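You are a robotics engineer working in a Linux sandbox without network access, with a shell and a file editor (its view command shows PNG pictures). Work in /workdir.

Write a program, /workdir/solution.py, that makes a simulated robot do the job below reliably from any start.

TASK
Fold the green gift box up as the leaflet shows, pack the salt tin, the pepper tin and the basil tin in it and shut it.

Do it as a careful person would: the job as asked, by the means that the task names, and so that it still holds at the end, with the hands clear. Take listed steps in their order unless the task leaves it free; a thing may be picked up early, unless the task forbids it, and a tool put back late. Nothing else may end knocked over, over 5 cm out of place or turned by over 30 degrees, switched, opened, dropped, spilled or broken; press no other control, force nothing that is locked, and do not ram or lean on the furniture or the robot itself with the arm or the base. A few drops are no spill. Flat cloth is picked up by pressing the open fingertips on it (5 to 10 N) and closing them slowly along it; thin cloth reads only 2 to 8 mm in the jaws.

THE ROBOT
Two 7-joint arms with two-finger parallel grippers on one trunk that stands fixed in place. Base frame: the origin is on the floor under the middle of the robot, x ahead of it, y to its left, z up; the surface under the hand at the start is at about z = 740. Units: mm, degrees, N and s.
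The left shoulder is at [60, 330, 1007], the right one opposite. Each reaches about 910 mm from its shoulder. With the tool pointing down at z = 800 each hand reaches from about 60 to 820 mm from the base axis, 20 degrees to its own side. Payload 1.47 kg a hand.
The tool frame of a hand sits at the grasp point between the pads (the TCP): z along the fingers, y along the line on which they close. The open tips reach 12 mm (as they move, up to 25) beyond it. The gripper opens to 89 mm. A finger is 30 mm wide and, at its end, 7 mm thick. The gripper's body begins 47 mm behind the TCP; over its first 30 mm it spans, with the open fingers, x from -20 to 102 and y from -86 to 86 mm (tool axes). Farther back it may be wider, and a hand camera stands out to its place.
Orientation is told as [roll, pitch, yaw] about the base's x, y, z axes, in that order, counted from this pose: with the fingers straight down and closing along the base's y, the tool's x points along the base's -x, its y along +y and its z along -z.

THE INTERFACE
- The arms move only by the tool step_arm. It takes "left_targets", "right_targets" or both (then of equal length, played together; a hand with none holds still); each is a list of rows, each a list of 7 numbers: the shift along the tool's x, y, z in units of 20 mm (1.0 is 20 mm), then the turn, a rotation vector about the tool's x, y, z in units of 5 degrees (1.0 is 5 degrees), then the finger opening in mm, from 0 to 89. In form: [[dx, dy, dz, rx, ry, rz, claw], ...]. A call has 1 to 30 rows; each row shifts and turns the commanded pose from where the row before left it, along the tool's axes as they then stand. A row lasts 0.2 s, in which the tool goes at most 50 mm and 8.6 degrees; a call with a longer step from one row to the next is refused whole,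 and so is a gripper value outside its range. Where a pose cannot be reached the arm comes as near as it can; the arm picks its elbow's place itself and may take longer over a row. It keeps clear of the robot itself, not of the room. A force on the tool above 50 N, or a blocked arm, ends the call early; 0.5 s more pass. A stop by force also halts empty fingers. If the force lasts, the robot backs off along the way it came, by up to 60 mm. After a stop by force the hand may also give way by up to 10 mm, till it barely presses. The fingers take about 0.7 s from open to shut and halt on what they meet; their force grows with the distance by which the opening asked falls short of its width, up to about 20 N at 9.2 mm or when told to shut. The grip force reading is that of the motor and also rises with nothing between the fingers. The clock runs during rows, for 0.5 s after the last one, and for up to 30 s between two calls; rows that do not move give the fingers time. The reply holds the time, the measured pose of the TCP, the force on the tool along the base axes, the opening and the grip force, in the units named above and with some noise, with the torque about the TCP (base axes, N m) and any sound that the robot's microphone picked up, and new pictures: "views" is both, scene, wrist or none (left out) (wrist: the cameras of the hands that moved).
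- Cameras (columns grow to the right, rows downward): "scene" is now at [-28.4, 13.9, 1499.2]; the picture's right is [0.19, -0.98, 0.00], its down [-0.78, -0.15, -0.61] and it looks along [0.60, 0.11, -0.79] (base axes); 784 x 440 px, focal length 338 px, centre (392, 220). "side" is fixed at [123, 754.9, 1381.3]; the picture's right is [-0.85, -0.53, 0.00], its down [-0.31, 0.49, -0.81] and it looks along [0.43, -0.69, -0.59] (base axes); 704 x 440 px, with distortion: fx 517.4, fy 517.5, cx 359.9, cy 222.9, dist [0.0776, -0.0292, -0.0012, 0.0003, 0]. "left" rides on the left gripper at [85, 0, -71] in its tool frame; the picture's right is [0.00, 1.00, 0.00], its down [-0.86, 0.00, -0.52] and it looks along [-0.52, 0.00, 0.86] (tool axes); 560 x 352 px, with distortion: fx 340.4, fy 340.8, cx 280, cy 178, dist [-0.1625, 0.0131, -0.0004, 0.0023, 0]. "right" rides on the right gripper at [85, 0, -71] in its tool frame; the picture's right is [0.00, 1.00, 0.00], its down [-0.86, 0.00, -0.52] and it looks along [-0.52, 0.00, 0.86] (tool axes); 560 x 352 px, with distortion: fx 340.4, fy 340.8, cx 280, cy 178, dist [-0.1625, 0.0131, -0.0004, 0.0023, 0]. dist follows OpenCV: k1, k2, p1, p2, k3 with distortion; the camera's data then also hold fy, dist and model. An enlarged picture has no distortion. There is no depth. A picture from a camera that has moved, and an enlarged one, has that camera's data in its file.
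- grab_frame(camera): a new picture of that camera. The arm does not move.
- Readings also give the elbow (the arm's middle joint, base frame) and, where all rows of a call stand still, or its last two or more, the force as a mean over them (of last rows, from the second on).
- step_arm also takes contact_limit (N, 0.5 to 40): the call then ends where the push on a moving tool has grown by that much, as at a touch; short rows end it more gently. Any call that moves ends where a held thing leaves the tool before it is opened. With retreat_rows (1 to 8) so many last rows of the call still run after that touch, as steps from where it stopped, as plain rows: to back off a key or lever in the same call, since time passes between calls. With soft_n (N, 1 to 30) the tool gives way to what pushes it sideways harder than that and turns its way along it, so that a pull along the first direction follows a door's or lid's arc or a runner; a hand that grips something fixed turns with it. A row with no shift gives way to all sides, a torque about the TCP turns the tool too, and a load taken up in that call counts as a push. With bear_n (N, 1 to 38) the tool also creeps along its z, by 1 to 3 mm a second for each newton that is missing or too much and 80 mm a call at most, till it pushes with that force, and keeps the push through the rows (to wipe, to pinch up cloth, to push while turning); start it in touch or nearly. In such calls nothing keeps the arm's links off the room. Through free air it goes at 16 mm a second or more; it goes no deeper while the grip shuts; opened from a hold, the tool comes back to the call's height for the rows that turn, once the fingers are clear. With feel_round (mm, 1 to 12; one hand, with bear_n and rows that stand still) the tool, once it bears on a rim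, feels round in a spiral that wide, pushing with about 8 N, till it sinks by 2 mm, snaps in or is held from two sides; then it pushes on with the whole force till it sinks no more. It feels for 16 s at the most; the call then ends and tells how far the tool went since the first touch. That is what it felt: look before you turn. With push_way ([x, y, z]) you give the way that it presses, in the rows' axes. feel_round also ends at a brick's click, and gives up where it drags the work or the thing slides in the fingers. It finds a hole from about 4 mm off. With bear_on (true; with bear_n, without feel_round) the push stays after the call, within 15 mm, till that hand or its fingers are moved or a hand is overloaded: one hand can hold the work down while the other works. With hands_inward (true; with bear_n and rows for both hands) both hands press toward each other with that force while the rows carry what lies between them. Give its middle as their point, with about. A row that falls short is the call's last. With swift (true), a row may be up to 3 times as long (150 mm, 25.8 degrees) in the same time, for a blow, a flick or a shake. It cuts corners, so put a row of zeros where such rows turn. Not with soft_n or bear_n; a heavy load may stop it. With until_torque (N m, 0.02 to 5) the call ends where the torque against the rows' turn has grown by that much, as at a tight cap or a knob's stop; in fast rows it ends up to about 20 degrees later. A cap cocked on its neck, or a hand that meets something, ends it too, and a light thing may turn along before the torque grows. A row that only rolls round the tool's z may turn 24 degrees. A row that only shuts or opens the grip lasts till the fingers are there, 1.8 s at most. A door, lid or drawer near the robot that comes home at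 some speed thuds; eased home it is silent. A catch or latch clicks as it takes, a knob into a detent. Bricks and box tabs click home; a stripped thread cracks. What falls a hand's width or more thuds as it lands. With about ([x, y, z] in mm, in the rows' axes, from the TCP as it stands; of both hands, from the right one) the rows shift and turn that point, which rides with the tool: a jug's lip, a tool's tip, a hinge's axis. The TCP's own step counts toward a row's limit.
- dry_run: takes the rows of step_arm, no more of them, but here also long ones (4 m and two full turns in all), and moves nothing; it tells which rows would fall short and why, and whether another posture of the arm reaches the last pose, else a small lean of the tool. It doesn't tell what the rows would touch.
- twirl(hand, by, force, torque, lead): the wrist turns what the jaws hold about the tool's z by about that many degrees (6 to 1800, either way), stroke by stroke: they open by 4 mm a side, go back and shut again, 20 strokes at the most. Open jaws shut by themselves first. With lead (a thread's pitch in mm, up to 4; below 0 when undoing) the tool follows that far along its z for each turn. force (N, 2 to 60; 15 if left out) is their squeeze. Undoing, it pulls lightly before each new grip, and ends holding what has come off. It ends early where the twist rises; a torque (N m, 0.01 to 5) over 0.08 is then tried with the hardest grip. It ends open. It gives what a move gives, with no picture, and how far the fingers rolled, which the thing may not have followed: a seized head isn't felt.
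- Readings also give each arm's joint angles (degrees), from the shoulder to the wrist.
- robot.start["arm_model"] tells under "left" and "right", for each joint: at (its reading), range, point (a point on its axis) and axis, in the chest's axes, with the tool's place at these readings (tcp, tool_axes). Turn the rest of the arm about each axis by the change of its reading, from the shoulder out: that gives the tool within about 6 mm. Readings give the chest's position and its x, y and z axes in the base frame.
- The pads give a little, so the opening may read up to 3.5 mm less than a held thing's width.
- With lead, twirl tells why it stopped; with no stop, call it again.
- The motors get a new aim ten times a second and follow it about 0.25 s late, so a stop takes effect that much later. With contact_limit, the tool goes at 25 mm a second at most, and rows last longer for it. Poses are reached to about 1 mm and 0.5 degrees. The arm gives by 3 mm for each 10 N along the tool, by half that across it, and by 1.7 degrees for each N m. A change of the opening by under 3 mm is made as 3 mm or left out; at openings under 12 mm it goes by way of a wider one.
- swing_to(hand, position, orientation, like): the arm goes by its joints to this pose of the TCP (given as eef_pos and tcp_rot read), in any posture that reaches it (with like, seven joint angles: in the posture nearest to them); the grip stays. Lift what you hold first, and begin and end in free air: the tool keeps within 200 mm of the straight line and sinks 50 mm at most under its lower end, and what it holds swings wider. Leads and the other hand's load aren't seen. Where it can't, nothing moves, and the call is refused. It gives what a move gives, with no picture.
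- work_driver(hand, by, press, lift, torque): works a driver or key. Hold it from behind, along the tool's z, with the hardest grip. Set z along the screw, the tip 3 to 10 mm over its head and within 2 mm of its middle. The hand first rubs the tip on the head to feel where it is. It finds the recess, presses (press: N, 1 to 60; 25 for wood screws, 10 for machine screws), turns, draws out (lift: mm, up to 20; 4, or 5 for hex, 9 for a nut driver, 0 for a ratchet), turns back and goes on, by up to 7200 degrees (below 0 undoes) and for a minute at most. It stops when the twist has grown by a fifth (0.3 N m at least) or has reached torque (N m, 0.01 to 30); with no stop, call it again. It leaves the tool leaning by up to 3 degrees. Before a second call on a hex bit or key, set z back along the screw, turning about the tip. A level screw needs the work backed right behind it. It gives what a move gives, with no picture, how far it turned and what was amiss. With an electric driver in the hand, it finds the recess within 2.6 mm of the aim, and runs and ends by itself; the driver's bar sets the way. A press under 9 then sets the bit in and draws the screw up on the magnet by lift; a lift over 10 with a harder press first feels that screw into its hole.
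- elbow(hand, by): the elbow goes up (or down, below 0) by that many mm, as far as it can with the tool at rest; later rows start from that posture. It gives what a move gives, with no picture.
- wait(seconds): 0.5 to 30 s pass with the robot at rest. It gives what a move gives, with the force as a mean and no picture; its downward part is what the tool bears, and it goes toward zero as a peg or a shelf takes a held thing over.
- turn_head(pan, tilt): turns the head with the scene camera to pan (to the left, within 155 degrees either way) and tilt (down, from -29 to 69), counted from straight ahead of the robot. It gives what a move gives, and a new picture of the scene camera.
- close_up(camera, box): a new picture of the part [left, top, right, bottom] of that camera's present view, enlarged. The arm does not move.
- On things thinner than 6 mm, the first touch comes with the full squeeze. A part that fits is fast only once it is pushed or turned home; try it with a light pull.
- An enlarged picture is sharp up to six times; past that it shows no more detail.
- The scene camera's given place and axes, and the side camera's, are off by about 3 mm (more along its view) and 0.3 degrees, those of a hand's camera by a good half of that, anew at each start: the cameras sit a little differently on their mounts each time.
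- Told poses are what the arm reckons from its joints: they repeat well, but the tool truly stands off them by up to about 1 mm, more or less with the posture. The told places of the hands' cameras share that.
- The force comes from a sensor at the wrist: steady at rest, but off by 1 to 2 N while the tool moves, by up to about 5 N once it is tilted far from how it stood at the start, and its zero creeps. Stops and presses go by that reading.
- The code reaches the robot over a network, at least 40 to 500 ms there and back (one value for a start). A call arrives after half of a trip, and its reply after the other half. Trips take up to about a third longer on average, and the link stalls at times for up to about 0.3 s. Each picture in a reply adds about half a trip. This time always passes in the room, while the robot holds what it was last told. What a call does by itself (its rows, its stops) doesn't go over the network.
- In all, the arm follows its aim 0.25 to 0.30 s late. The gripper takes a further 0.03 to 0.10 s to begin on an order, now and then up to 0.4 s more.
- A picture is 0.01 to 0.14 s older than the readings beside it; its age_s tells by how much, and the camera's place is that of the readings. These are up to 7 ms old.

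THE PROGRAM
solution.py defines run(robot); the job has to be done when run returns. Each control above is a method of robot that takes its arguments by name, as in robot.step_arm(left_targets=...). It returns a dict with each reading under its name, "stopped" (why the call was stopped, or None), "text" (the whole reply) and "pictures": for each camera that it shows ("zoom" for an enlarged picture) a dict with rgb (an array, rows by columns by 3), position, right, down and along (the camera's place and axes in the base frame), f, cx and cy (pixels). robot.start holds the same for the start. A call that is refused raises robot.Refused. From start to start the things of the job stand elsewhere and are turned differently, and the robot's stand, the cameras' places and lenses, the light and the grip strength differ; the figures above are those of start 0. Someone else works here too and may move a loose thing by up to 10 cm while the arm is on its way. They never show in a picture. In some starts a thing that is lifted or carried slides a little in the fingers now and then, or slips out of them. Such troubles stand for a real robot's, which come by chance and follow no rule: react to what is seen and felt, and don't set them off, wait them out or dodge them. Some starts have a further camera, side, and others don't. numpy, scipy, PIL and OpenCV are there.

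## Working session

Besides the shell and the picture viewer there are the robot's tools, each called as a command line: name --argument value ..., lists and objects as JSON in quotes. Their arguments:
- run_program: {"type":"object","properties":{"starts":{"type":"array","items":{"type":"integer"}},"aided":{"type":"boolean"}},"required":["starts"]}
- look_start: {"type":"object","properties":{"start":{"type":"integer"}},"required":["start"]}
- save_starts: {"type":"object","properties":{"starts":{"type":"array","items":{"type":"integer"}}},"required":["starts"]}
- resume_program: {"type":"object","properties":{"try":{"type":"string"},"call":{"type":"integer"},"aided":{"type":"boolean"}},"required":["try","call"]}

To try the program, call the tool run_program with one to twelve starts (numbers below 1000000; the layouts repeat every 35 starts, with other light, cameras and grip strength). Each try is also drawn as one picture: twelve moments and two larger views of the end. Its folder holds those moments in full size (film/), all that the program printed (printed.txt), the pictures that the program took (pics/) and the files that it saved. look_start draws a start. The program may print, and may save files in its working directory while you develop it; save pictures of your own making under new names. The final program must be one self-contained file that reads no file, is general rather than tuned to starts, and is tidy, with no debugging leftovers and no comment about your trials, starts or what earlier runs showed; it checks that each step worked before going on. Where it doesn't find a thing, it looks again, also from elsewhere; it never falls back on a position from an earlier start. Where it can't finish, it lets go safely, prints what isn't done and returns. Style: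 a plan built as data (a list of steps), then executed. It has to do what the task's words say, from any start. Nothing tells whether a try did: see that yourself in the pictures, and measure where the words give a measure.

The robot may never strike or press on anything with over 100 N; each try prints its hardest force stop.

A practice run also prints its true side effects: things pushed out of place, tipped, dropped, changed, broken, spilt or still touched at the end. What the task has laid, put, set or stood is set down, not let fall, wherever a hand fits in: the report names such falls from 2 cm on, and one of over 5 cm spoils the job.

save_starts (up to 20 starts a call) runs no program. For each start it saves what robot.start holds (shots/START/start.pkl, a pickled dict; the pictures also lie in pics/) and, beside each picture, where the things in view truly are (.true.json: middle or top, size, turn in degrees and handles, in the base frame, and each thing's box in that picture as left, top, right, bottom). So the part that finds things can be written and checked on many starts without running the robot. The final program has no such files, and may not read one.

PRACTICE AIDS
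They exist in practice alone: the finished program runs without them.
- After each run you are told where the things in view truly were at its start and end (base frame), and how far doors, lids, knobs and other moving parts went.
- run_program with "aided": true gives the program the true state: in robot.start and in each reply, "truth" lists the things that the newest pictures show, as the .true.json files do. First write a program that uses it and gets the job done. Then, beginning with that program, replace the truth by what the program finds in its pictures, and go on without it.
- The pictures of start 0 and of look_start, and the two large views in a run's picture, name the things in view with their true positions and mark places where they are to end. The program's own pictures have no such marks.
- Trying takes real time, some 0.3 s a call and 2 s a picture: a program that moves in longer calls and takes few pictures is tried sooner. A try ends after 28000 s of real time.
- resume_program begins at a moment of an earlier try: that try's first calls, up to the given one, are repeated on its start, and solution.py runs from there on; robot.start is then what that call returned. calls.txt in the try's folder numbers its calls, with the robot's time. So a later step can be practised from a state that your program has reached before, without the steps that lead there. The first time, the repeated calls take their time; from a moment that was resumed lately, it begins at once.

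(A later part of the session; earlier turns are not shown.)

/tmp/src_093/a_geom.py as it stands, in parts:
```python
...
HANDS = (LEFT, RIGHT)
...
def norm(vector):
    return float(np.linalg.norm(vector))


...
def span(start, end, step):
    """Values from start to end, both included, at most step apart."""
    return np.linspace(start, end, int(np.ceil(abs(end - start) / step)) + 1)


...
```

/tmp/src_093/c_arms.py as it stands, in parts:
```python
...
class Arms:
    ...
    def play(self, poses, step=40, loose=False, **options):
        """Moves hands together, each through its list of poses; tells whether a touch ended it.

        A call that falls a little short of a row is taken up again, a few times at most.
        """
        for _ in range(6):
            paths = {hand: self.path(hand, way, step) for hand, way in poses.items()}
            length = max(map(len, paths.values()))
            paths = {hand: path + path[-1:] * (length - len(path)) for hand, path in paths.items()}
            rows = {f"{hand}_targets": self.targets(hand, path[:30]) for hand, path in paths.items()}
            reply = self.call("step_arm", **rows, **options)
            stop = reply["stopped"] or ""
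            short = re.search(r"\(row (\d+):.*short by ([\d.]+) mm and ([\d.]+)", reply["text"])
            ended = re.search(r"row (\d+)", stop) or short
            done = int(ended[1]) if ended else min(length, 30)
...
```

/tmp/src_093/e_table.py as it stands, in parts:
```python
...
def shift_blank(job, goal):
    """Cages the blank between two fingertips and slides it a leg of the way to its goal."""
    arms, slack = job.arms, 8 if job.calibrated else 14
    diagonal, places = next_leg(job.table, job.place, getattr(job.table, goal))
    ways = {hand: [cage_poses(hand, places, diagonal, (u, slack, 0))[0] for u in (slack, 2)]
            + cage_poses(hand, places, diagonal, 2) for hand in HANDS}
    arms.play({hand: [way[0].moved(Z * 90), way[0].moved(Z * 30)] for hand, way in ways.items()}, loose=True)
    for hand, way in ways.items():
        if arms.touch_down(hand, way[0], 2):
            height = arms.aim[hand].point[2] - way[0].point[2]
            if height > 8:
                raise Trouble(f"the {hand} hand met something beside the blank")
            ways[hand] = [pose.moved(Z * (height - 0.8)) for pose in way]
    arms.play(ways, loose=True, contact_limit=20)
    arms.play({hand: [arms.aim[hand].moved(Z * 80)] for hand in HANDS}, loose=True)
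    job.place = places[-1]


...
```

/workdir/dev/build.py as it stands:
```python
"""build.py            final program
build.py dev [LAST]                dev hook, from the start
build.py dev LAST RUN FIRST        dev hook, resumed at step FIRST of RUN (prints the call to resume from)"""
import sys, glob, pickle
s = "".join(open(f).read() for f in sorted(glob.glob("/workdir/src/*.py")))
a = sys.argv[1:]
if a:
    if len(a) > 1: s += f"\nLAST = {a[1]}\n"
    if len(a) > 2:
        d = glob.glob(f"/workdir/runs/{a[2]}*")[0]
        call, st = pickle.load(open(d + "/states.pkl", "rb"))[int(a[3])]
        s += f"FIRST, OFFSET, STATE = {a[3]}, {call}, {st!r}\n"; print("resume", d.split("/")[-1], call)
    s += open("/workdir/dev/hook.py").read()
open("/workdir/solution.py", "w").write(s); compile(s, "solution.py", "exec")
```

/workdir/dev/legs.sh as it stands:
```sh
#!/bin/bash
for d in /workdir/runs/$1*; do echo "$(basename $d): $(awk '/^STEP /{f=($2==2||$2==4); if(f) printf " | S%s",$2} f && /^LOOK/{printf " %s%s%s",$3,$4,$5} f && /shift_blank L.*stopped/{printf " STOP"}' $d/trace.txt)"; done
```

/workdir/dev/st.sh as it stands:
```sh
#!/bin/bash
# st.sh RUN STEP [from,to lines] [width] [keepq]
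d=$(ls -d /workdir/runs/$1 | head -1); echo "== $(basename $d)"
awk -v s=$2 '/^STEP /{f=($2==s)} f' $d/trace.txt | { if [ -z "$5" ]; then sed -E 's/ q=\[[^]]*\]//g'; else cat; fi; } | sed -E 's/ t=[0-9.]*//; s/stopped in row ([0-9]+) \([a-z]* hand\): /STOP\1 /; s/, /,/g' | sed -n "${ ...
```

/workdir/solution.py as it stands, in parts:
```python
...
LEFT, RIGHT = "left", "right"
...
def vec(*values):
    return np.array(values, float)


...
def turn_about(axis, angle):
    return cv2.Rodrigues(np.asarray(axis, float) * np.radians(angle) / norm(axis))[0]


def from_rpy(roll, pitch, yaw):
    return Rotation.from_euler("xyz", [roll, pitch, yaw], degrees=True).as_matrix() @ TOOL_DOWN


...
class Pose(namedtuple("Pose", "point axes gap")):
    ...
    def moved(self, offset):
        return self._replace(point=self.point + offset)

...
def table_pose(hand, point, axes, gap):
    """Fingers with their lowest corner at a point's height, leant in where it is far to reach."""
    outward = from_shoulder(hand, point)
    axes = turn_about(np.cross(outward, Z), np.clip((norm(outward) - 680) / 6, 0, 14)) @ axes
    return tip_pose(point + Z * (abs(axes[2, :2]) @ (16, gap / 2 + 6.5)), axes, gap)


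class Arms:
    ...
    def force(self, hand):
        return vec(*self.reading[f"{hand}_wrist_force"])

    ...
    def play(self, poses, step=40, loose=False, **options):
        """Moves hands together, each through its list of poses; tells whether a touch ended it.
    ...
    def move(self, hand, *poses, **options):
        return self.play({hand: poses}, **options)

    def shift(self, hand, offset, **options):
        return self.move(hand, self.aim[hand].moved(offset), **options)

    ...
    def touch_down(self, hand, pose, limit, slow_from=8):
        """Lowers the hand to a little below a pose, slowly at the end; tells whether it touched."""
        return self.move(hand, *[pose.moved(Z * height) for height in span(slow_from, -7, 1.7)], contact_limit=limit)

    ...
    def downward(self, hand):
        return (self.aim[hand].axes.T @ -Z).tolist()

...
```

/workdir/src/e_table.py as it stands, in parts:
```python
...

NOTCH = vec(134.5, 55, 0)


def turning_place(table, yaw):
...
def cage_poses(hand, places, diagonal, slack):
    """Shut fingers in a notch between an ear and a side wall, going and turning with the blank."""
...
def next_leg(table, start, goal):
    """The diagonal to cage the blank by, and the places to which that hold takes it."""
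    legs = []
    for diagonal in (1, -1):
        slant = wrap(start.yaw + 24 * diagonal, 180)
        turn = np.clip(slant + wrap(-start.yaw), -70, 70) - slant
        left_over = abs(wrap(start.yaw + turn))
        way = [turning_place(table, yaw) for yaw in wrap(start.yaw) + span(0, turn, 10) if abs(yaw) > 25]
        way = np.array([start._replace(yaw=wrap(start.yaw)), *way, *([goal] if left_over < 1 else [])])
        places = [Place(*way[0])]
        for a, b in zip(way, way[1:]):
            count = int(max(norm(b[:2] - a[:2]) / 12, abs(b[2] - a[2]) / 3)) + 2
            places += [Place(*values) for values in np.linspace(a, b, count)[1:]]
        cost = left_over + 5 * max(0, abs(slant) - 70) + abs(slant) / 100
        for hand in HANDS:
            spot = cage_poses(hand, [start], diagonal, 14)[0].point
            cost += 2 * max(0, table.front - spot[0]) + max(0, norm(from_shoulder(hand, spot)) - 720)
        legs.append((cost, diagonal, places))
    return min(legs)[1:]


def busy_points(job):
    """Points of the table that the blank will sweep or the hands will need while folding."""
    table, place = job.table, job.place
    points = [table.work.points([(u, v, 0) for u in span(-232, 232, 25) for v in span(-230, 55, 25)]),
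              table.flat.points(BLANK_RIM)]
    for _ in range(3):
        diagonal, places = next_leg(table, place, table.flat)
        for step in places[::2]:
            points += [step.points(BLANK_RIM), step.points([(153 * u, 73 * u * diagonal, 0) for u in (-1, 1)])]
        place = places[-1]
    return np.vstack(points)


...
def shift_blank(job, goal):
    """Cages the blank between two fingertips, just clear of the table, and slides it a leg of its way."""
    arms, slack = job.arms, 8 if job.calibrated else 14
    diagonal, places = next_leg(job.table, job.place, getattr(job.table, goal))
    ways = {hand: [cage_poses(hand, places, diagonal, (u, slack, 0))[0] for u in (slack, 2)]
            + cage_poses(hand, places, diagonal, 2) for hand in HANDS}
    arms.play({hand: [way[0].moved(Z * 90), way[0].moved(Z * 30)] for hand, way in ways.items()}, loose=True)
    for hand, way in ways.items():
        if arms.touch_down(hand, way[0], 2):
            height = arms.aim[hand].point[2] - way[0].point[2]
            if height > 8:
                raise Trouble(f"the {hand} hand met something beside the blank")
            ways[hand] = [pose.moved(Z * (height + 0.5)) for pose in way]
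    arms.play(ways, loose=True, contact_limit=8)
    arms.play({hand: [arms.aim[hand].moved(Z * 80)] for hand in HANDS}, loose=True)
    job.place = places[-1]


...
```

```bash
cd /workdir; dev/legs.sh 096; grep -h "shift_blank L.*stopped" runs/096_*/trace.txt | sed -E 's/ q=\[[^]]*\]//g' | cut -c1-200; dev/st.sh 096_start105 2 1,80 220 | grep -v rest
```

```text
096_start105:  | S2 STOP [573.8,-26.1,127.1] [572.4,-27.9,89.7] STOP [570.6,-31.2,84.4] STOP [571.8,-28.8,72.0] STOP [577.1,-17.1,46.0]
096_start110:  | S2 STOP [470.2,-37.6,-9.0] [451.5,-2.2,-2.0] | S4 STOP [410.7,-5.0,-2.9] STOP [410.7,-5.0,-2.9] [378.0,-4.1,-2.3]
096_start115:  | S2 STOP [571.6,-68.7,126.5] STOP [576.7,-71.2,121.7] [576.1,-74.4,89.0] STOP [574.5,-68.4,60.4] STOP [568.8,-47.8,29.4]
096_start116:  | S2 STOP [473.8,15.1,20.9] [449.5,29.2,2.0] | S4 STOP [397.9,23.2,2.9] STOP [398.4,22.8,2.8] [376.7,21.7,2.9]
096_start123:  | S2 [481.4,-48.6,-0.3] | S4 STOP [438.4,-53.5,-2.3] [423.1,-52.9,-2.3]
096_start141:  | S2 STOP [511.9,112.0,-5.6] STOP [494.9,66.4,-2.4] | S4 [475.2,47.9,-2.4]
096_start143:  | S2 STOP [571.8,36.6,-97.4] STOP [570.0,32.5,-69.2] STOP [508.5,-19.5,-14.3] [493.4,-28.0,-2.4] | S4 STOP [493.8,-26.0,-2.0] [473.2,-25.1,-2.0]
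096_start152:  | S2 STOP [539.8,-54.1,56.0] STOP [535.8,-72.9,55.7] STOP [534.4,-71.2,50.0] STOP [490.6,-34.2,10.3] [486.6,-31.0,2.0] | S4 [428.9,-27.0,3.0]
096_start154:  | S2 [499.5,41.5,-2.1] | S4 [475.2,46.6,-2.0]
096_start157:  | S2 STOP [472.8,96.4,-9.6] STOP [451.2,61.9,-3.7] | S4 [376.0,47.8,-2.3]
096_start74:  | S2 STOP [536.6,32.2,58.0] STOP [536.6,31.9,58.0] [503.5,52.6,2.3] | S4 STOP [455.7,50.3,3.0] [423.9,49.3,2.0]
096_start87:  | S2 STOP [479.0,102.5,-10.0] STOP [458.8,68.2,-4.0] [448.6,52.6,-1.7] | S4 STOP [432.5,49.0,-3.4] [376.6,47.8,-2.3]
  [22] t=41.9 shift_blank L p=[655, 138, 764] F=[0, 0, 0] g=0.0 R p=[519, -167, 764] F=[0, 0, 0] g=0.0 stopped in row 9 (left hand): the force on the tool changed  |  @584,-18,130^1/0
  [49] t=107.6 shift_blank L p=[433, 52, 767] F=[0, 0, 2] g=0.0 R p=[714, -123, 764] F=[0, 0, 0] g=0.0 stopped in row 8 (left hand): the force on the tool changed  |  @570,-32,85^1/0
  [63] t=140.3 shift_blank L p=[455, 86, 764] F=[1, 0, 0] g=0.0 R p=[691, -148, 765] F=[0, 0, 0] g=0.0 stopped in row 11 (left hand): the force on the tool changed |  @571,-29,72^1/0
  [77] t=172.9 shift_blank L p=[527, 142, 764] F=[0, 0, 0] g=0.0 R p=[620, -177, 767] F=[-1, 0, 2] g=0.0 stopped in row 19 (right hand): the force on the tool change |  @576,-17,46^1/0
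  [57] t=77.3 shift_blank L p=[411, 124, 765] F=[0, 0, 0] g=0.0 R p=[514, -198, 765] F=[0, 0, 0] g=0.0 stopped in row 6 (right hand): the force on the tool changed |  @467,-37,-9^1/0
  [105] t=170.7 shift_blank L p=[336, 151, 766] F=[-1, -1, 1] g=0.0 R p=[472, -158, 766] F=[-1, 0, 1] g=0.0 stopped in row 8 (left hand): the force on the tool changed  |  @411,-4,-3^1/0
  [119] t=193.7 shift_blank L p=[345, 152, 765] F=[0, -1, 0] g=0.0 R p=[477, -163, 764] F=[0, 0, 0] g=0.0 stopped in row 4 (left hand): the force on the tool changed  |  @411,-4,-3^1/0
  [21] t=44.0 shift_blank L p=[651, 75, 766] F=[0, 0, 0] g=0.0 R p=[497, -222, 765] F=[0, 0, 0] g=0.0 stopped in row 19 (left hand): the force on the tool changed |  @571,-70,128^1/0
  [33] t=71.0 shift_blank L p=[663, 66, 766] F=[0, 0, 0] g=0.0 R p=[485, -216, 765] F=[0, 0, 0] g=0.0 stopped in row 7 (left hand): the force on the tool changed  |  @570,-75,122^1/0
  [61] t=142.2 shift_blank L p=[488, 66, 767] F=[0, 0, 3] g=0.0 R p=[659, -219, 765] F=[0, 0, -1] g=0.0 stopped in row 18 (left hand): the force on the tool changed |  @567,-72,61^1/0
  [75] t=178.5 shift_blank L p=[566, 115, 766] F=[0, 0, 0] g=0.0 R p=[538, -213, 767] F=[-1, 0, 3] g=0.0 stopped in row 19 (right hand): the force on the tool change |  @561,-52,30^1/0
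  [40] t=69.5 shift_blank L p=[481, 172, 766] F=[0, 0, 1] g=0.0 R p=[440, -160, 767] F=[-1, 0, 4] g=0.0 stopped in row 22 (right hand): the force on the tool change |  @467,10,21^1/0
  [86] t=167.2 shift_blank L p=[459, 177, 767] F=[-1, -1, 3] g=0.0 R p=[322, -131, 765] F=[0, 0, 0] g=0.0 stopped in row 9 (left hand): the force on the tool changed  |  @399,24,3^1/0
  [98] t=192.8 shift_blank L p=[466, 181, 765] F=[0, -1, 0] g=0.0 R p=[330, -135, 765] F=[0, 0, 0] g=0.0 stopped in row 3 (right hand): the force on the tool changed |  @399,24,3^1/0
  [57] t=100.8 shift_blank L p=[359, 101, 764] F=[0, 0, 1] g=0.0 R p=[500, -206, 766] F=[-1, -1, 2] g=0.0 stopped in row 9 (right hand): the force on the tool changed |  @439,-53,-2^1/0
  [21] t=31.9 shift_blank L p=[458, 271, 765] F=[0, 0, 0] g=0.0 R p=[571, -48, 765] F=[0, 0, 0] g=0.0 stopped in row 7 (left hand): the force on the tool changed  |  @515,110,-5^1/0
  [35] t=59.7 shift_blank L p=[431, 221, 766] F=[0, 0, 0] g=0.0 R p=[562, -90, 765] F=[0, 0, 0] g=0.0 stopped in row 8 (left hand): the force on the tool changed  |  @498,65,-3^1/0
  [39] t=62.4 shift_blank L p=[727, 88, 767] F=[0, 0, 0] g=0.0 R p=[419, -28, 765] F=[0, 0, 0] g=0.0 stopped in row 12 (left hand): the force on the tool changed |  @573,38,-97^1/0
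  [53] t=94.8 shift_blank L p=[677, 159, 767] F=[0, 0, 3] g=0.0 R p=[471, -104, 765] F=[0, 0, 0] g=0.0 stopped in row 19 (left hand): the force on the tool changed |  @573,34,-69^1/0
  [67] t=129.6 shift_blank L p=[469, 145, 767] F=[0, 0, 2] g=0.0 R p=[561, -172, 767] F=[0, 0, 1] g=0.0 stopped in row 28 (left hand): the force on the tool changed |  @511,-18,-14^1/0
  [113] t=222.3 shift_blank L p=[427, 131, 764] F=[0, 0, 0] g=0.0 R p=[562, -184, 765] F=[0, 0, 0] g=0.0 stopped in row 4 (left hand): the force on the tool changed  |  @495,-27,-2^1/0
  [39] t=61.8 shift_blank L p=[466, 88, 767] F=[-1, 1, 2] g=0.0 R p=[622, -208, 763] F=[1, -2, 0] g=0.0 stopped in row 14 (left hand): the force on the tool changed |  @543,-52,56^1/0
  [53] t=87.6 shift_blank L p=[460, 65, 767] F=[0, 0, 2] g=0.0 R p=[620, -225, 764] F=[0, 0, 0] g=0.0 stopped in row 8 (left hand): the force on the tool changed  |  @539,-71,56^1/0
  [67] t=115.0 shift_blank L p=[477, 79, 767] F=[0, 1, 0] g=0.0 R p=[602, -228, 764] F=[0, 0, 0] g=0.0 stopped in row 9 (left hand): the force on the tool changed  |  @537,-69,50^1/0
  [81] t=145.9 shift_blank L p=[547, 120, 767] F=[0, 1, 3] g=0.0 R p=[443, -197, 764] F=[0, 0, 0] g=0.0 stopped in row 21 (left hand): the force on the tool changed |  @494,-32,10^1/0
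  [39] t=57.8 shift_blank L p=[427, 256, 764] F=[0, 0, -1] g=0.0 R p=[517, -66, 765] F=[0, 0, 0] g=0.0 stopped in row 8 (left hand): the force on the tool changed  |  @472,94,-9^1/0
  [53] t=83.2 shift_blank L p=[386, 217, 765] F=[0, 0, 0] g=0.0 R p=[511, -96, 765] F=[0, 0, 0] g=0.0 stopped in row 8 (left hand): the force on the tool changed  |  @451,60,-4^1/0
  [55] t=87.5 shift_blank L p=[449, 169, 766] F=[0, 0, 0] g=0.0 R p=[620, -115, 764] F=[0, 0, 0] g=0.0 stopped in row 6 (left hand): the force on the tool changed  |  @531,29,58^1/0
  [69] t=113.2 shift_blank L p=[454, 184, 764] F=[0, 0, 0] g=0.0 R p=[627, -123, 764] F=[-1, 0, 0] g=0.0 stopped in row 3 (left hand): the force on the tool changed  |  @531,29,58^1/0
  [117] t=218.2 shift_blank L p=[514, 203, 767] F=[0, 1, 2] g=0.0 R p=[376, -106, 764] F=[-1, 0, 0] g=0.0 stopped in row 9 (left hand): the force on the tool changed  |  @456,50,3^1/0
  [39] t=60.6 shift_blank L p=[434, 263, 766] F=[0, 0, 0] g=0.0 R p=[520, -63, 764] F=[0, 0, 0] g=0.0 stopped in row 8 (left hand): the force on the tool changed  |  @476,100,-10^1/0
  [53] t=87.1 shift_blank L p=[395, 225, 765] F=[0, 0, 0] g=0.0 R p=[515, -90, 765] F=[0, 0, 0] g=0.0 stopped in row 8 (left hand): the force on the tool changed  |  @456,66,-4^1/0
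  [99] t=173.9 shift_blank L p=[362, 204, 766] F=[-1, 0, 1] g=0.0 R p=[492, -106, 765] F=[0, 0, 0] g=0.0 stopped in row 6 (left hand): the force on the tool changed  |  @432,49,-3^1/0
== 096_start105
STEP 2 turn the blank square (call 18) table=[389.0,448.0,-346.0]
  [19] shift_blank L p=[707,171,794] F=[0,0,0] g=0.0 R p=[568,-166,794] F=[0,0,0] g=0.0  |  @633,2,130
  [20] shift_blank/touch_down L p=[707,171,764] F=[0,0,0] g=0.0 STOP8 the force on the tool changed  |  @633,2,130
  [21] shift_blank/touch_down R p=[568,-166,764] F=[0,0,1] g=0.0 STOP8 the force on the tool changed |  @633,2,130
  [22] shift_blank L p=[655,138,764] F=[0,0,0] g=0.0 R p=[519,-167,764] F=[0,0,0] g=0.0 STOP9 the force on the tool changed  |  @584,-18,130^1/0
  [23] shift_blank L p=[655,137,845] F=[0,0,0] g=0.0 R p=[518,-167,845] F=[0,0,0] g=0.0  |  @584,-18,130^1/0
  [30] close_up
LOOK [30] [573.8,-26.1,127.1] err=[-10.2,-8.1,-2.9]  0.7s
  [31] shift_blank L p=[657,139,795] F=[1,1,0] g=0.0 R p=[499,-189,794] F=[0,0,0] g=0.0  |  @584,-18,130^1/0
  [32] shift_blank/touch_down L p=[656,139,764] F=[1,0,0] g=0.0 STOP8 the force on the tool changed  |  @584,-18,130^1/0
  [33] shift_blank/touch_down R p=[499,-189,764] F=[0,0,1] g=0.0 STOP8 the force on the tool changed |  @584,-18,130^1/0
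  [34] shift_blank L p=[724,27,768] F=[-1,2,5] g=0.0 R p=[420,-99,765] F=[0,0,0] g=0.0  |  @572,-29,90^1/0
  [35] shift_blank L p=[724,27,846] F=[0,1,1] g=0.0 R p=[419,-98,844] F=[0,0,0] g=0.0  |  @572,-29,90^1/0
  [45] close_up
LOOK [45] [572.4,-27.9,89.7] err=[0.4,1.1,-0.3]  0.4s
  [46] shift_blank L p=[416,59,794] F=[0,0,0] g=0.0 R p=[734,-114,795] F=[0,0,0] g=0.0  |  @572,-29,90^1/0
  [47] shift_blank/touch_down L p=[416,58,764] F=[0,0,0] g=0.0 STOP8 the force on the tool changed  |  @572,-29,90^1/0
  [48] shift_blank/touch_down R p=[734,-114,765] F=[0,0,1] g=0.0 STOP8 the force on the tool changed |  @572,-29,90^1/0
  [49] shift_blank L p=[433,52,767] F=[0,0,2] g=0.0 R p=[714,-123,764] F=[0,0,0] g=0.0 STOP8 the force on the tool changed  |  @570,-32,85^1/0
  [50] shift_blank L p=[433,52,845] F=[0,1,0] g=0.0 R p=[713,-123,844] F=[0,0,0] g=0.0  |  @570,-32,85^1/0
  [57] close_up
  [58] close_up
  [59] close_up
LOOK [59] [570.6,-31.2,84.4] err=[0.5,0.9,-0.6]  1.0s
  [60] shift_blank L p=[422,70,795] F=[0,0,0] g=0.0 R p=[725,-131,796] F=[0,0,0] g=0.0  |  @570,-32,85^1/0
  [61] shift_blank/touch_down L p=[422,69,764] F=[0,0,0] g=0.0 STOP8 the force on the tool changed  |  @570,-32,85^1/0
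  [62] shift_blank/touch_down R p=[725,-132,764] F=[0,0,1] g=0.0 STOP9 the force on the tool changed |  @570,-32,85^1/0
  [63] shift_blank L p=[455,86,764] F=[1,0,0] g=0.0 R p=[691,-148,765] F=[0,0,0] g=0.0 STOP11 the force on the tool changed |  @571,-29,72^1/0
  [64] shift_blank L p=[456,87,844] F=[1,0,-1] g=0.0 R p=[692,-148,844] F=[0,0,0] g=0.0  |  @571,-29,72^1/0
  [71] close_up
  [72] close_up
  [73] close_up
LOOK [73] [571.8,-28.8,72.0] err=[0.8,0.2,0.0]  1.1s
  [74] shift_blank L p=[449,101,794] F=[0,0,0] g=0.0 R p=[702,-159,795] F=[0,0,0] g=0.0  |  @571,-29,72^1/0
  [75] shift_blank/touch_down L p=[449,102,764] F=[0,0,0] g=0.0 STOP8 the force on the tool changed  |  @571,-29,72^1/0
  [76] shift_blank/touch_down R p=[701,-160,764] F=[0,0,0] g=0.0 STOP9 the force on the tool changed |  @571,-29,72^1/0
  [77] shift_blank L p=[527,142,764] F=[0,0,0] g=0.0 R p=[620,-177,767] F=[-1,0,2] g=0.0 STOP19 the force on the tool change |  @576,-17,46^1/0
  [78] shift_blank L p=[527,142,844] F=[0,0,0] g=0.0 R p=[621,-176,847] F=[0,0,0] g=0.0  |  @576,-17,46^1/0
  [85] close_up
  [86] close_up
  [87] close_up
LOOK [87] [577.1,-17.1,46.0] err=[1.1,-0.1,0.0]  1.2s
FAILED
```

```bash
cd /workdir; cp /tmp/src_093/e_table.py src/e_table.py; python3 dev/build.py dev 4 093_start87 4
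cat >> solution.py <<'EOF'

def experiment(job):
    arms = job.arms
    out = open("exp.txt", "w")
    for name, roll, step, dz, opts in (("asis", 0, 12, -0.8, {}), ("slow", 0, 2.4, -0.8, {}), ("deep", 0, 12, -2.0, {}), ("roll", 12, 12, -0.8, {}),
                                 ("pitch", -12, 12, -0.8, {}), ("bear", 0, 5, 0, dict(bear_n=3))):
        res = []
        for limit in (8, 15):
            for d in ((-1, 0), (0, -1), (1, 0), (0, 1)):
                axes = from_rpy(0, 0, 65) @ (turn_about(X, roll) if roll >= 0 else turn_about(Y, roll))
                d = vec(*d, 0)
                p0 = table_pose(LEFT, vec(345, 275, 740) - d * 15, axes, 0)
                arms.move(LEFT, p0.moved(Z * 30), loose=True)
                arms.touch_down(LEFT, p0, 2)
                h = arms.aim[LEFT].point[2] - p0.point[2]
                way = [p0.moved(Z * (h + dz)), p0.moved(Z * (h + dz) + d * 30)]
                o = dict(opts)
                if o: o["push_way"] = arms.downward(LEFT)
                try: r = arms.play({LEFT: way}, step=step, loose=True, contact_limit=limit, **o)
                except Trouble as e: r = str(e)[:50]
                res.append(f"{'STOP' if r is True else r or '-'}@{(vec(*arms.reading['left_eef_pos']) - p0.point) @ d:.0f}F{arms.force(LEFT)[2]:.0f}")
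                arms.shift(LEFT, Z * 30, loose=True)
        print(name, *res, file=out, flush=True)
EOF
```

```text
resume 093_start87 69
```

resume_program --try "093_start87" --call 69 --aided true

```text
start 87: the program crashed; ended at 301 s after 112 calls; force stops 1, the hardest at 50 N; side effects: none; picture: runs/097_start87/film.png
truly, at the start (base frame, mm): green gift box middle [495.0, 134.0, 741.0], turned -106.0 degrees; salt tin middle [329.0, 372.0, 749.0], turned -136.0 degrees; green gift box inside top [499.0, 133.0, 743.0], turned -106.0 degrees; pepper tin middle [633.0, -155.0, 749.0], turned -141.0 degrees; basil tin middle [359.0, -103.0, 749.0], turned 96.0 degrees; green gift box right inner wall middle [443.0, -48.0, 741.0], turned to 0.0 degrees (shut 90.0, open 0.0); green gift box right wall top middle [452.0, -15.0, 741.0], turned to 0.0 degrees (shut 90.0, open 0.0); green gift box left front ear middle [445.0, 262.0, 741.0], turned to -0.0 degrees (shut 90.0, open 0.0); green gift box right outer wall middle [462.0, 19.0, 741.0], turned to -0.0 degrees (shut 90.0, open 0.0); green gift box front wall middle [413.0, 158.0, 741.0], turned to 0.0 degrees (shut 90.0, open 0.0); green gift box right back ear middle [546.0, 6.0, 741.0], turned to 0.0 degrees (shut 90.0, open 0.0); green gift box right front ear middle [384.0, 53.0, 741.0], turned to -0.0 degrees (shut 90.0, open 0.0); green gift box left outer wall middle [529.0, 249.0, 741.0], turned to -0.0 degrees (shut 90.0, open 0.0); green gift box left wall top middle [538.0, 283.0, 741.0], turned to 0.0 degrees (shut 90.0, open 0.0); green gift box left inner wall middle [548.0, 316.0, 741.0], turned to 0.0 degrees (shut 90.0, open 0.0); green gift box right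 lid wing middle [630.0, -9.0, 741.0], turned to 0.0 degrees (shut 90.0, open 0.0)
truly, at the end (base frame, mm): green gift box middle [445.0, 50.0, 742.0], turned -91.0 degrees; salt tin middle [329.0, 372.0, 749.0], turned -136.0 degrees; green gift box inside top [449.0, 49.0, 743.0], turned -91.0 degrees; pepper tin middle [633.0, -155.0, 749.0], turned -141.0 degrees; basil tin middle [360.0, -236.0, 749.0], turned -180.0 degrees; green gift box left front ear middle [364.0, 160.0, 742.0], turned to 0.2 degrees (shut 90.0, open 0.0); green gift box left inner wall middle [450.0, 239.0, 742.0], turned to 0.0 degrees (shut 90.0, open 0.0); green gift box left wall top middle [449.0, 204.0, 742.0], turned to 0.0 degrees (shut 90.0, open 0.0); green gift box left outer wall middle [448.0, 170.0, 742.0], turned to -0.0 degrees (shut 90.0, open 0.0); green gift box front wall middle [360.0, 52.0, 742.0], turned to 0.0 degrees (shut 90.0, open 0.0); green gift box left back ear middle [532.0, 156.0, 742.0], turned to 0.0 degrees (shut 90.0, open 0.0); green gift box back wall middle [531.0, 47.0, 742.0], turned to -0.0 degrees (shut 90.0, open 0.0); green gift box left lid wing middle [618.0, 145.0, 742.0], turned to 0.0 degrees (shut 90.0, open 0.0); green gift box right front ear middle [358.0, -57.0, 742.0], turned to 0.0 degrees (shut 90.0, open 0.0); green gift box right inner wall middle [440.0, -140.0, 742.0], turned to 0.0 degrees (shut 90.0, open 0.0); green gift box right outer wall middle [442.0, -70.0, 742.0], turned to -0.0 degrees (shut 90.0, open 0.0)
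truly, parts that move: green gift box right inner wall turns from 90 (shut) to 0 (open) degrees: 0 at the start, 0 to 0 on the way, 0 at the end; green gift box right wall top turns from 90 (shut) to 0 (open) degrees: 0 at the start, 0 to 0 on the way, 0 at the end; green gift box left front ear turns from 90 (shut) to 0 (open) degrees: -0 at the start, -0 to 0.2 on the way, 0.2 at the end; green gift box right outer wall turns from 90 (shut) to 0 (open) degrees: -0 at the start, -0 to -0 on the way, -0 at the end; green gift box front wall turns from 90 (shut) to 0 (open) degrees: 0 at the start, 0 to 0 on the way, 0 at the end; green gift box right back ear turns from 90 (shut) to 0 (open) degrees: 0 at the start, 0 to 0 on the way, 0 at the end; green gift box right front ear turns from 90 (shut) to 0 (open) degrees: -0 at the start, -0 to -0 on the way, 0 at the end; green gift box left outer wall turns from 90 (shut) to 0 (open) degrees: -0 at the start, -0 to -0 on the way, -0 at the end
Traceback (most recent call last):
  File "solution.py", line 1746, in run
    if "experiment" in globals(): return experiment(job)
                                         ~~~~~~~~~~^^^^^
  File "solution.py", line 1772, in experiment
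    arms.touch_down(LEFT, p0, 2)
    ~~~~~~~~~~~~~~~^^^^^^^^^^^^^
  File "solution.py", line 587, in touch_down
    return self.move(hand, *[pose.moved(Z * height) for height in span(slow_from, -7, 1.7)], contact_limit=limit)
           ~~~~~~~~~^^^^^^^^^^^^^^^^^^^^^^^^^^^^^^^^^^^^^^^^^^^^^^^^^^^^^^^^^^^^^^^^^^^^^^^^^^^^^^^^^^^^^^^^^^^^^
  File "solution.py", line 556, in move
    return self.play({hand: poses}, **options)
           ~~~~~~~~~^^^^^^^^^^^^^^^^^^^^^^^^^^
  File "solution.py", line 552, in play
    raise Trouble("a pose is out of reach")
<run_path>.Trouble: a pose is out of reach
```

```bash
cd /workdir; cat runs/097_start87/exp.txt
```

```text
asis -@29F3 STOP@7F4 STOP@1F4 STOP@9F0 -@29F3 STOP@11F3 STOP@4F2 -@30F4
slow -@30F3 STOP@1F1 STOP@0F0 -@29F4 -@29F3 -@30F5 STOP@4F1 -@30F4
deep STOP@0F4 STOP@1F5 STOP@0F4 STOP@0F4 -@27F5 stopped in row 2 (left hand): the force on the too@4F-0 STOP@3F6 -@29F6
```

```bash
cd /workdir; python3 dev/build.py dev 4 093_start87 4
cat >> solution.py <<'EOF'

def experiment(job):
    arms = job.arms
    out = open("exp.txt", "w")
    for name, spot, roll, step, dz, opts in (("bear3", (350, 270), 0, 5, 0, dict(bear_n=3)), ("bear2", (350, 270), 0, 2.4, 0, dict(bear_n=2)),
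            ("roll+5", (350, 270), 5, 12, -0.8, {}), ("roll-5", (350, 270), -5, 12, -0.8, {}), ("shallow", (350, 270), 0, 12, -0.3, {}), ("shallowslow", (350, 270), 0, 2.4, -0.3, {}),
            ("far", (590, 300), 0, 12, -0.8, {}), ("farbear", (590, 300), 0, 5, 0, dict(bear_n=3))):
        res = []
        for limit in (8, 15):
            for d in ((-1, 0), (0, -1), (1, 0), (0, 1)):
              try:
                axes = from_rpy(0, 0, 65) @ turn_about(X, roll)
                d = vec(*d, 0)
                p0 = table_pose(LEFT, vec(*spot, 740) - d * 15, axes, 0)
                arms.move(LEFT, p0.moved(Z * 30), loose=True)
                arms.touch_down(LEFT, p0, 2)
                h = arms.aim[LEFT].point[2] - p0.point[2]
                way = [p0.moved(Z * (h + dz)), p0.moved(Z * (h + dz) + d * 30)]
                o = dict(opts)
                if o: o["push_way"] = arms.downward(LEFT)
                r = arms.play({LEFT: way}, step=step, loose=True, contact_limit=limit, **o)
              except Trouble as e: r = str(e)[-60:]
              res.append(f"{'STOP' if r is True else r or '-'}@{(vec(*arms.reading['left_eef_pos']) - p0.point) @ d:.0f}F{arms.force(LEFT)[2]:.0f}")
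              arms.shift(LEFT, Z * 30, loose=True)
        print(name, *res, file=out, flush=True)
EOF
```

```text
resume 093_start87 69
```

resume_program --try "093_start87" --call 69 --aided true

```text
start 87: the program ran to its end; ended at 562 s after 257 calls; force stops 0; side effects: none; picture: runs/098_start87/film.png
truly, at the start (base frame, mm): green gift box middle [495.0, 134.0, 741.0], turned -106.0 degrees; salt tin middle [329.0, 372.0, 749.0], turned -136.0 degrees; green gift box inside top [499.0, 133.0, 743.0], turned -106.0 degrees; pepper tin middle [633.0, -155.0, 749.0], turned -141.0 degrees; basil tin middle [359.0, -103.0, 749.0], turned 96.0 degrees; green gift box right inner wall middle [443.0, -48.0, 741.0], turned to 0.0 degrees (shut 90.0, open 0.0); green gift box right wall top middle [452.0, -15.0, 741.0], turned to 0.0 degrees (shut 90.0, open 0.0); green gift box left front ear middle [445.0, 262.0, 741.0], turned to -0.0 degrees (shut 90.0, open 0.0); green gift box right outer wall middle [462.0, 19.0, 741.0], turned to -0.0 degrees (shut 90.0, open 0.0); green gift box front wall middle [413.0, 158.0, 741.0], turned to 0.0 degrees (shut 90.0, open 0.0); green gift box right back ear middle [546.0, 6.0, 741.0], turned to 0.0 degrees (shut 90.0, open 0.0); green gift box right front ear middle [384.0, 53.0, 741.0], turned to -0.0 degrees (shut 90.0, open 0.0); green gift box left outer wall middle [529.0, 249.0, 741.0], turned to -0.0 degrees (shut 90.0, open 0.0); green gift box left wall top middle [538.0, 283.0, 741.0], turned to 0.0 degrees (shut 90.0, open 0.0); green gift box left inner wall middle [548.0, 316.0, 741.0], turned to 0.0 degrees (shut 90.0, open 0.0); green gift box right lid wing middle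 [630.0, -9.0, 741.0], turned to 0.0 degrees (shut 90.0, open 0.0)
truly, at the end (base frame, mm): green gift box middle [445.0, 50.0, 742.0], turned -91.0 degrees; salt tin middle [329.0, 372.0, 749.0], turned -136.0 degrees; green gift box inside top [449.0, 49.0, 743.0], turned -91.0 degrees; pepper tin middle [633.0, -155.0, 749.0], turned -141.0 degrees; basil tin middle [360.0, -236.0, 749.0], turned -180.0 degrees; green gift box left inner wall middle [450.0, 239.0, 742.0], turned to 0.0 degrees (shut 90.0, open 0.0); green gift box left back ear middle [532.0, 156.0, 742.0], turned to 0.0 degrees (shut 90.0, open 0.0); green gift box left lid wing middle [618.0, 145.0, 742.0], turned to 0.0 degrees (shut 90.0, open 0.0); green gift box left wall top middle [449.0, 204.0, 742.0], turned to 0.0 degrees (shut 90.0, open 0.0); green gift box left outer wall middle [448.0, 170.0, 742.0], turned to -0.0 degrees (shut 90.0, open 0.0); green gift box lid middle [615.0, 45.0, 742.0], turned to 0.0 degrees (shut 90.0, open 0.0); green gift box left front ear middle [364.0, 160.0, 742.0], turned to 0.2 degrees (shut 90.0, open 0.0); green gift box back wall middle [531.0, 47.0, 742.0], turned to -0.0 degrees (shut 90.0, open 0.0); green gift box tuck flap middle [695.0, 43.0, 742.0], turned to -0.0 degrees (shut 90.0, open 0.0); green gift box right inner wall middle [440.0, -140.0, 742.0], turned to 0.0 degrees (shut 90.0, open 0.0); green gift box front wall middle [360.0, 52.0, 742.0], turned to 0.0 degrees (shut 90.0, open 0.0)
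truly, parts that move: green gift box right inner wall turns from 90 (shut) to 0 (open) degrees: 0 at the start, 0 to 0 on the way, 0 at the end; green gift box right wall top turns from 90 (shut) to 0 (open) degrees: 0 at the start, 0 to 0 on the way, 0 at the end; green gift box left front ear turns from 90 (shut) to 0 (open) degrees: -0 at the start, -0 to 0.2 on the way, 0.2 at the end; green gift box right outer wall turns from 90 (shut) to 0 (open) degrees: -0 at the start, -0 to -0 on the way, -0 at the end; green gift box front wall turns from 90 (shut) to 0 (open) degrees: 0 at the start, 0 to 0 on the way, 0 at the end; green gift box right back ear turns from 90 (shut) to 0 (open) degrees: 0 at the start, 0 to 0 on the way, 0 at the end; green gift box right front ear turns from 90 (shut) to 0 (open) degrees: -0 at the start, -0 to -0 on the way, 0 at the end; green gift box left outer wall turns from 90 (shut) to 0 (open) degrees: -0 at the start, -0 to -0 on the way, -0 at the end
```

```bash
cd /workdir; cat runs/098_start87/exp.txt
```

```text
bear3 -@30F0 STOP@0F-0 STOP@0F0 STOP@0F-0 -@29F3 STOP@2F0 STOP@1F-0 -@28F3
bear2 STOP@0F1 STOP@1F-0 STOP@-0F0 -@30F-0 -@29F3 -@30F4 -@30F3 -@29F3
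roll+5 STOP@26F2 STOP@8F1 STOP@0F5 STOP@0F5 -@29F4 STOP@14F4 STOP@14F4 -@30F4
roll-5 -@29F3 STOP@1F0 STOP@-0F0 STOP@9F1 -@29F3 STOP@17F1 STOP@3F3 -@30F4
shallow -@31F0 STOP@20F0 STOP@0F-0 -@30F0 -@30F0 -@30F-0 STOP@4F0 -@29F-0
shallowslow -@30F0 STOP@0F0 STOP@6F0 -@30F-0 -@30F2 -@29F3 -@30F0 -@30F3
far -@30F3 -@30F3 STOP@14F2 -@30F3 -@29F3 -@30F3 -@30F4 -@30F3
farbear -@29F2 STOP@7F0 STOP@4F0 STOP@16F1 -@28F4 -@30F3 -@29F4 -@30F3
```

```bash
cd /workdir; python3 - <<'EOF'
p='src/e_table.py'; s=open(p).read()
def rep(a,b):
    global s
    assert s.count(a)==1,a
    s=s.replace(a,b)
rep('NOTCH = vec(134.5, 55, 0)\n','NOTCH = vec(134.5, 55, 0)\nSLIDE_STEP = 2.5  # mm a row; fingertips that rub the table chatter if they go faster\n')
rep("count = int(max(norm(b[:2] - a[:2]) / 12, abs(b[2] - a[2]) / 3)) + 2","count = int((norm(b[:2] - a[:2]) + 3 * abs(b[2] - a[2])) / SLIDE_STEP) + 2")
rep("for step in places[::2]:","for step in places[::-8]:")
rep('''    ways = {hand: [cage_poses(hand, places, diagonal, (u, slack, 0))[0] for u in (slack, 2)]
            + cage_poses(hand, places, diagonal, 2) for hand in HANDS}
''','''    nearer = span(slack, 2, SLIDE_STEP)
    closing = [(u, slack, 0) for u in nearer] + [(2, v, 0) for v in nearer]
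    ways = {hand: [cage_poses(hand, places, diagonal, room)[0] for room in closing]
            + cage_poses(hand, places, diagonal, 2) for hand in HANDS}
''')
rep("(height - 0.8)","(height - 0.6)")
rep("contact_limit=20)","contact_limit=25)")
open(p,'w').write(s)
p='src/c_arms.py'; s=open(p).read()
rep("        for _ in range(6):\n            paths","        for _ in range(6 + max(map(len, poses.values())) // 30):\n            paths")
open(p,'w').write(s)
EOF
sed -n '/^def busy_points/,/^def tins_in/p' src/e_table.py
```

```text
def busy_points(job):
    """Points of the table that the blank will sweep or the hands will need while folding."""
    table, place = job.table, job.place
    points = [table.work.points([(u, v, 0) for u in span(-232, 232, 25) for v in span(-230, 55, 25)]),
              table.flat.points(BLANK_RIM)]
    for _ in range(3):
        diagonal, places = next_leg(table, place, table.flat)
        for step in places[::-8]:
            points += [step.points(BLANK_RIM), step.points([(153 * u, 73 * u * diagonal, 0) for u in (-1, 1)])]
        place = places[-1]
    return np.vstack(points)


def tins_in_the_way(job):
```

```bash
cd /workdir; sed -i 's/places\[::-8\]/places[::8]/' src/e_table.py; python3 dev/build.py dev 4
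```

```text
(no output)
```

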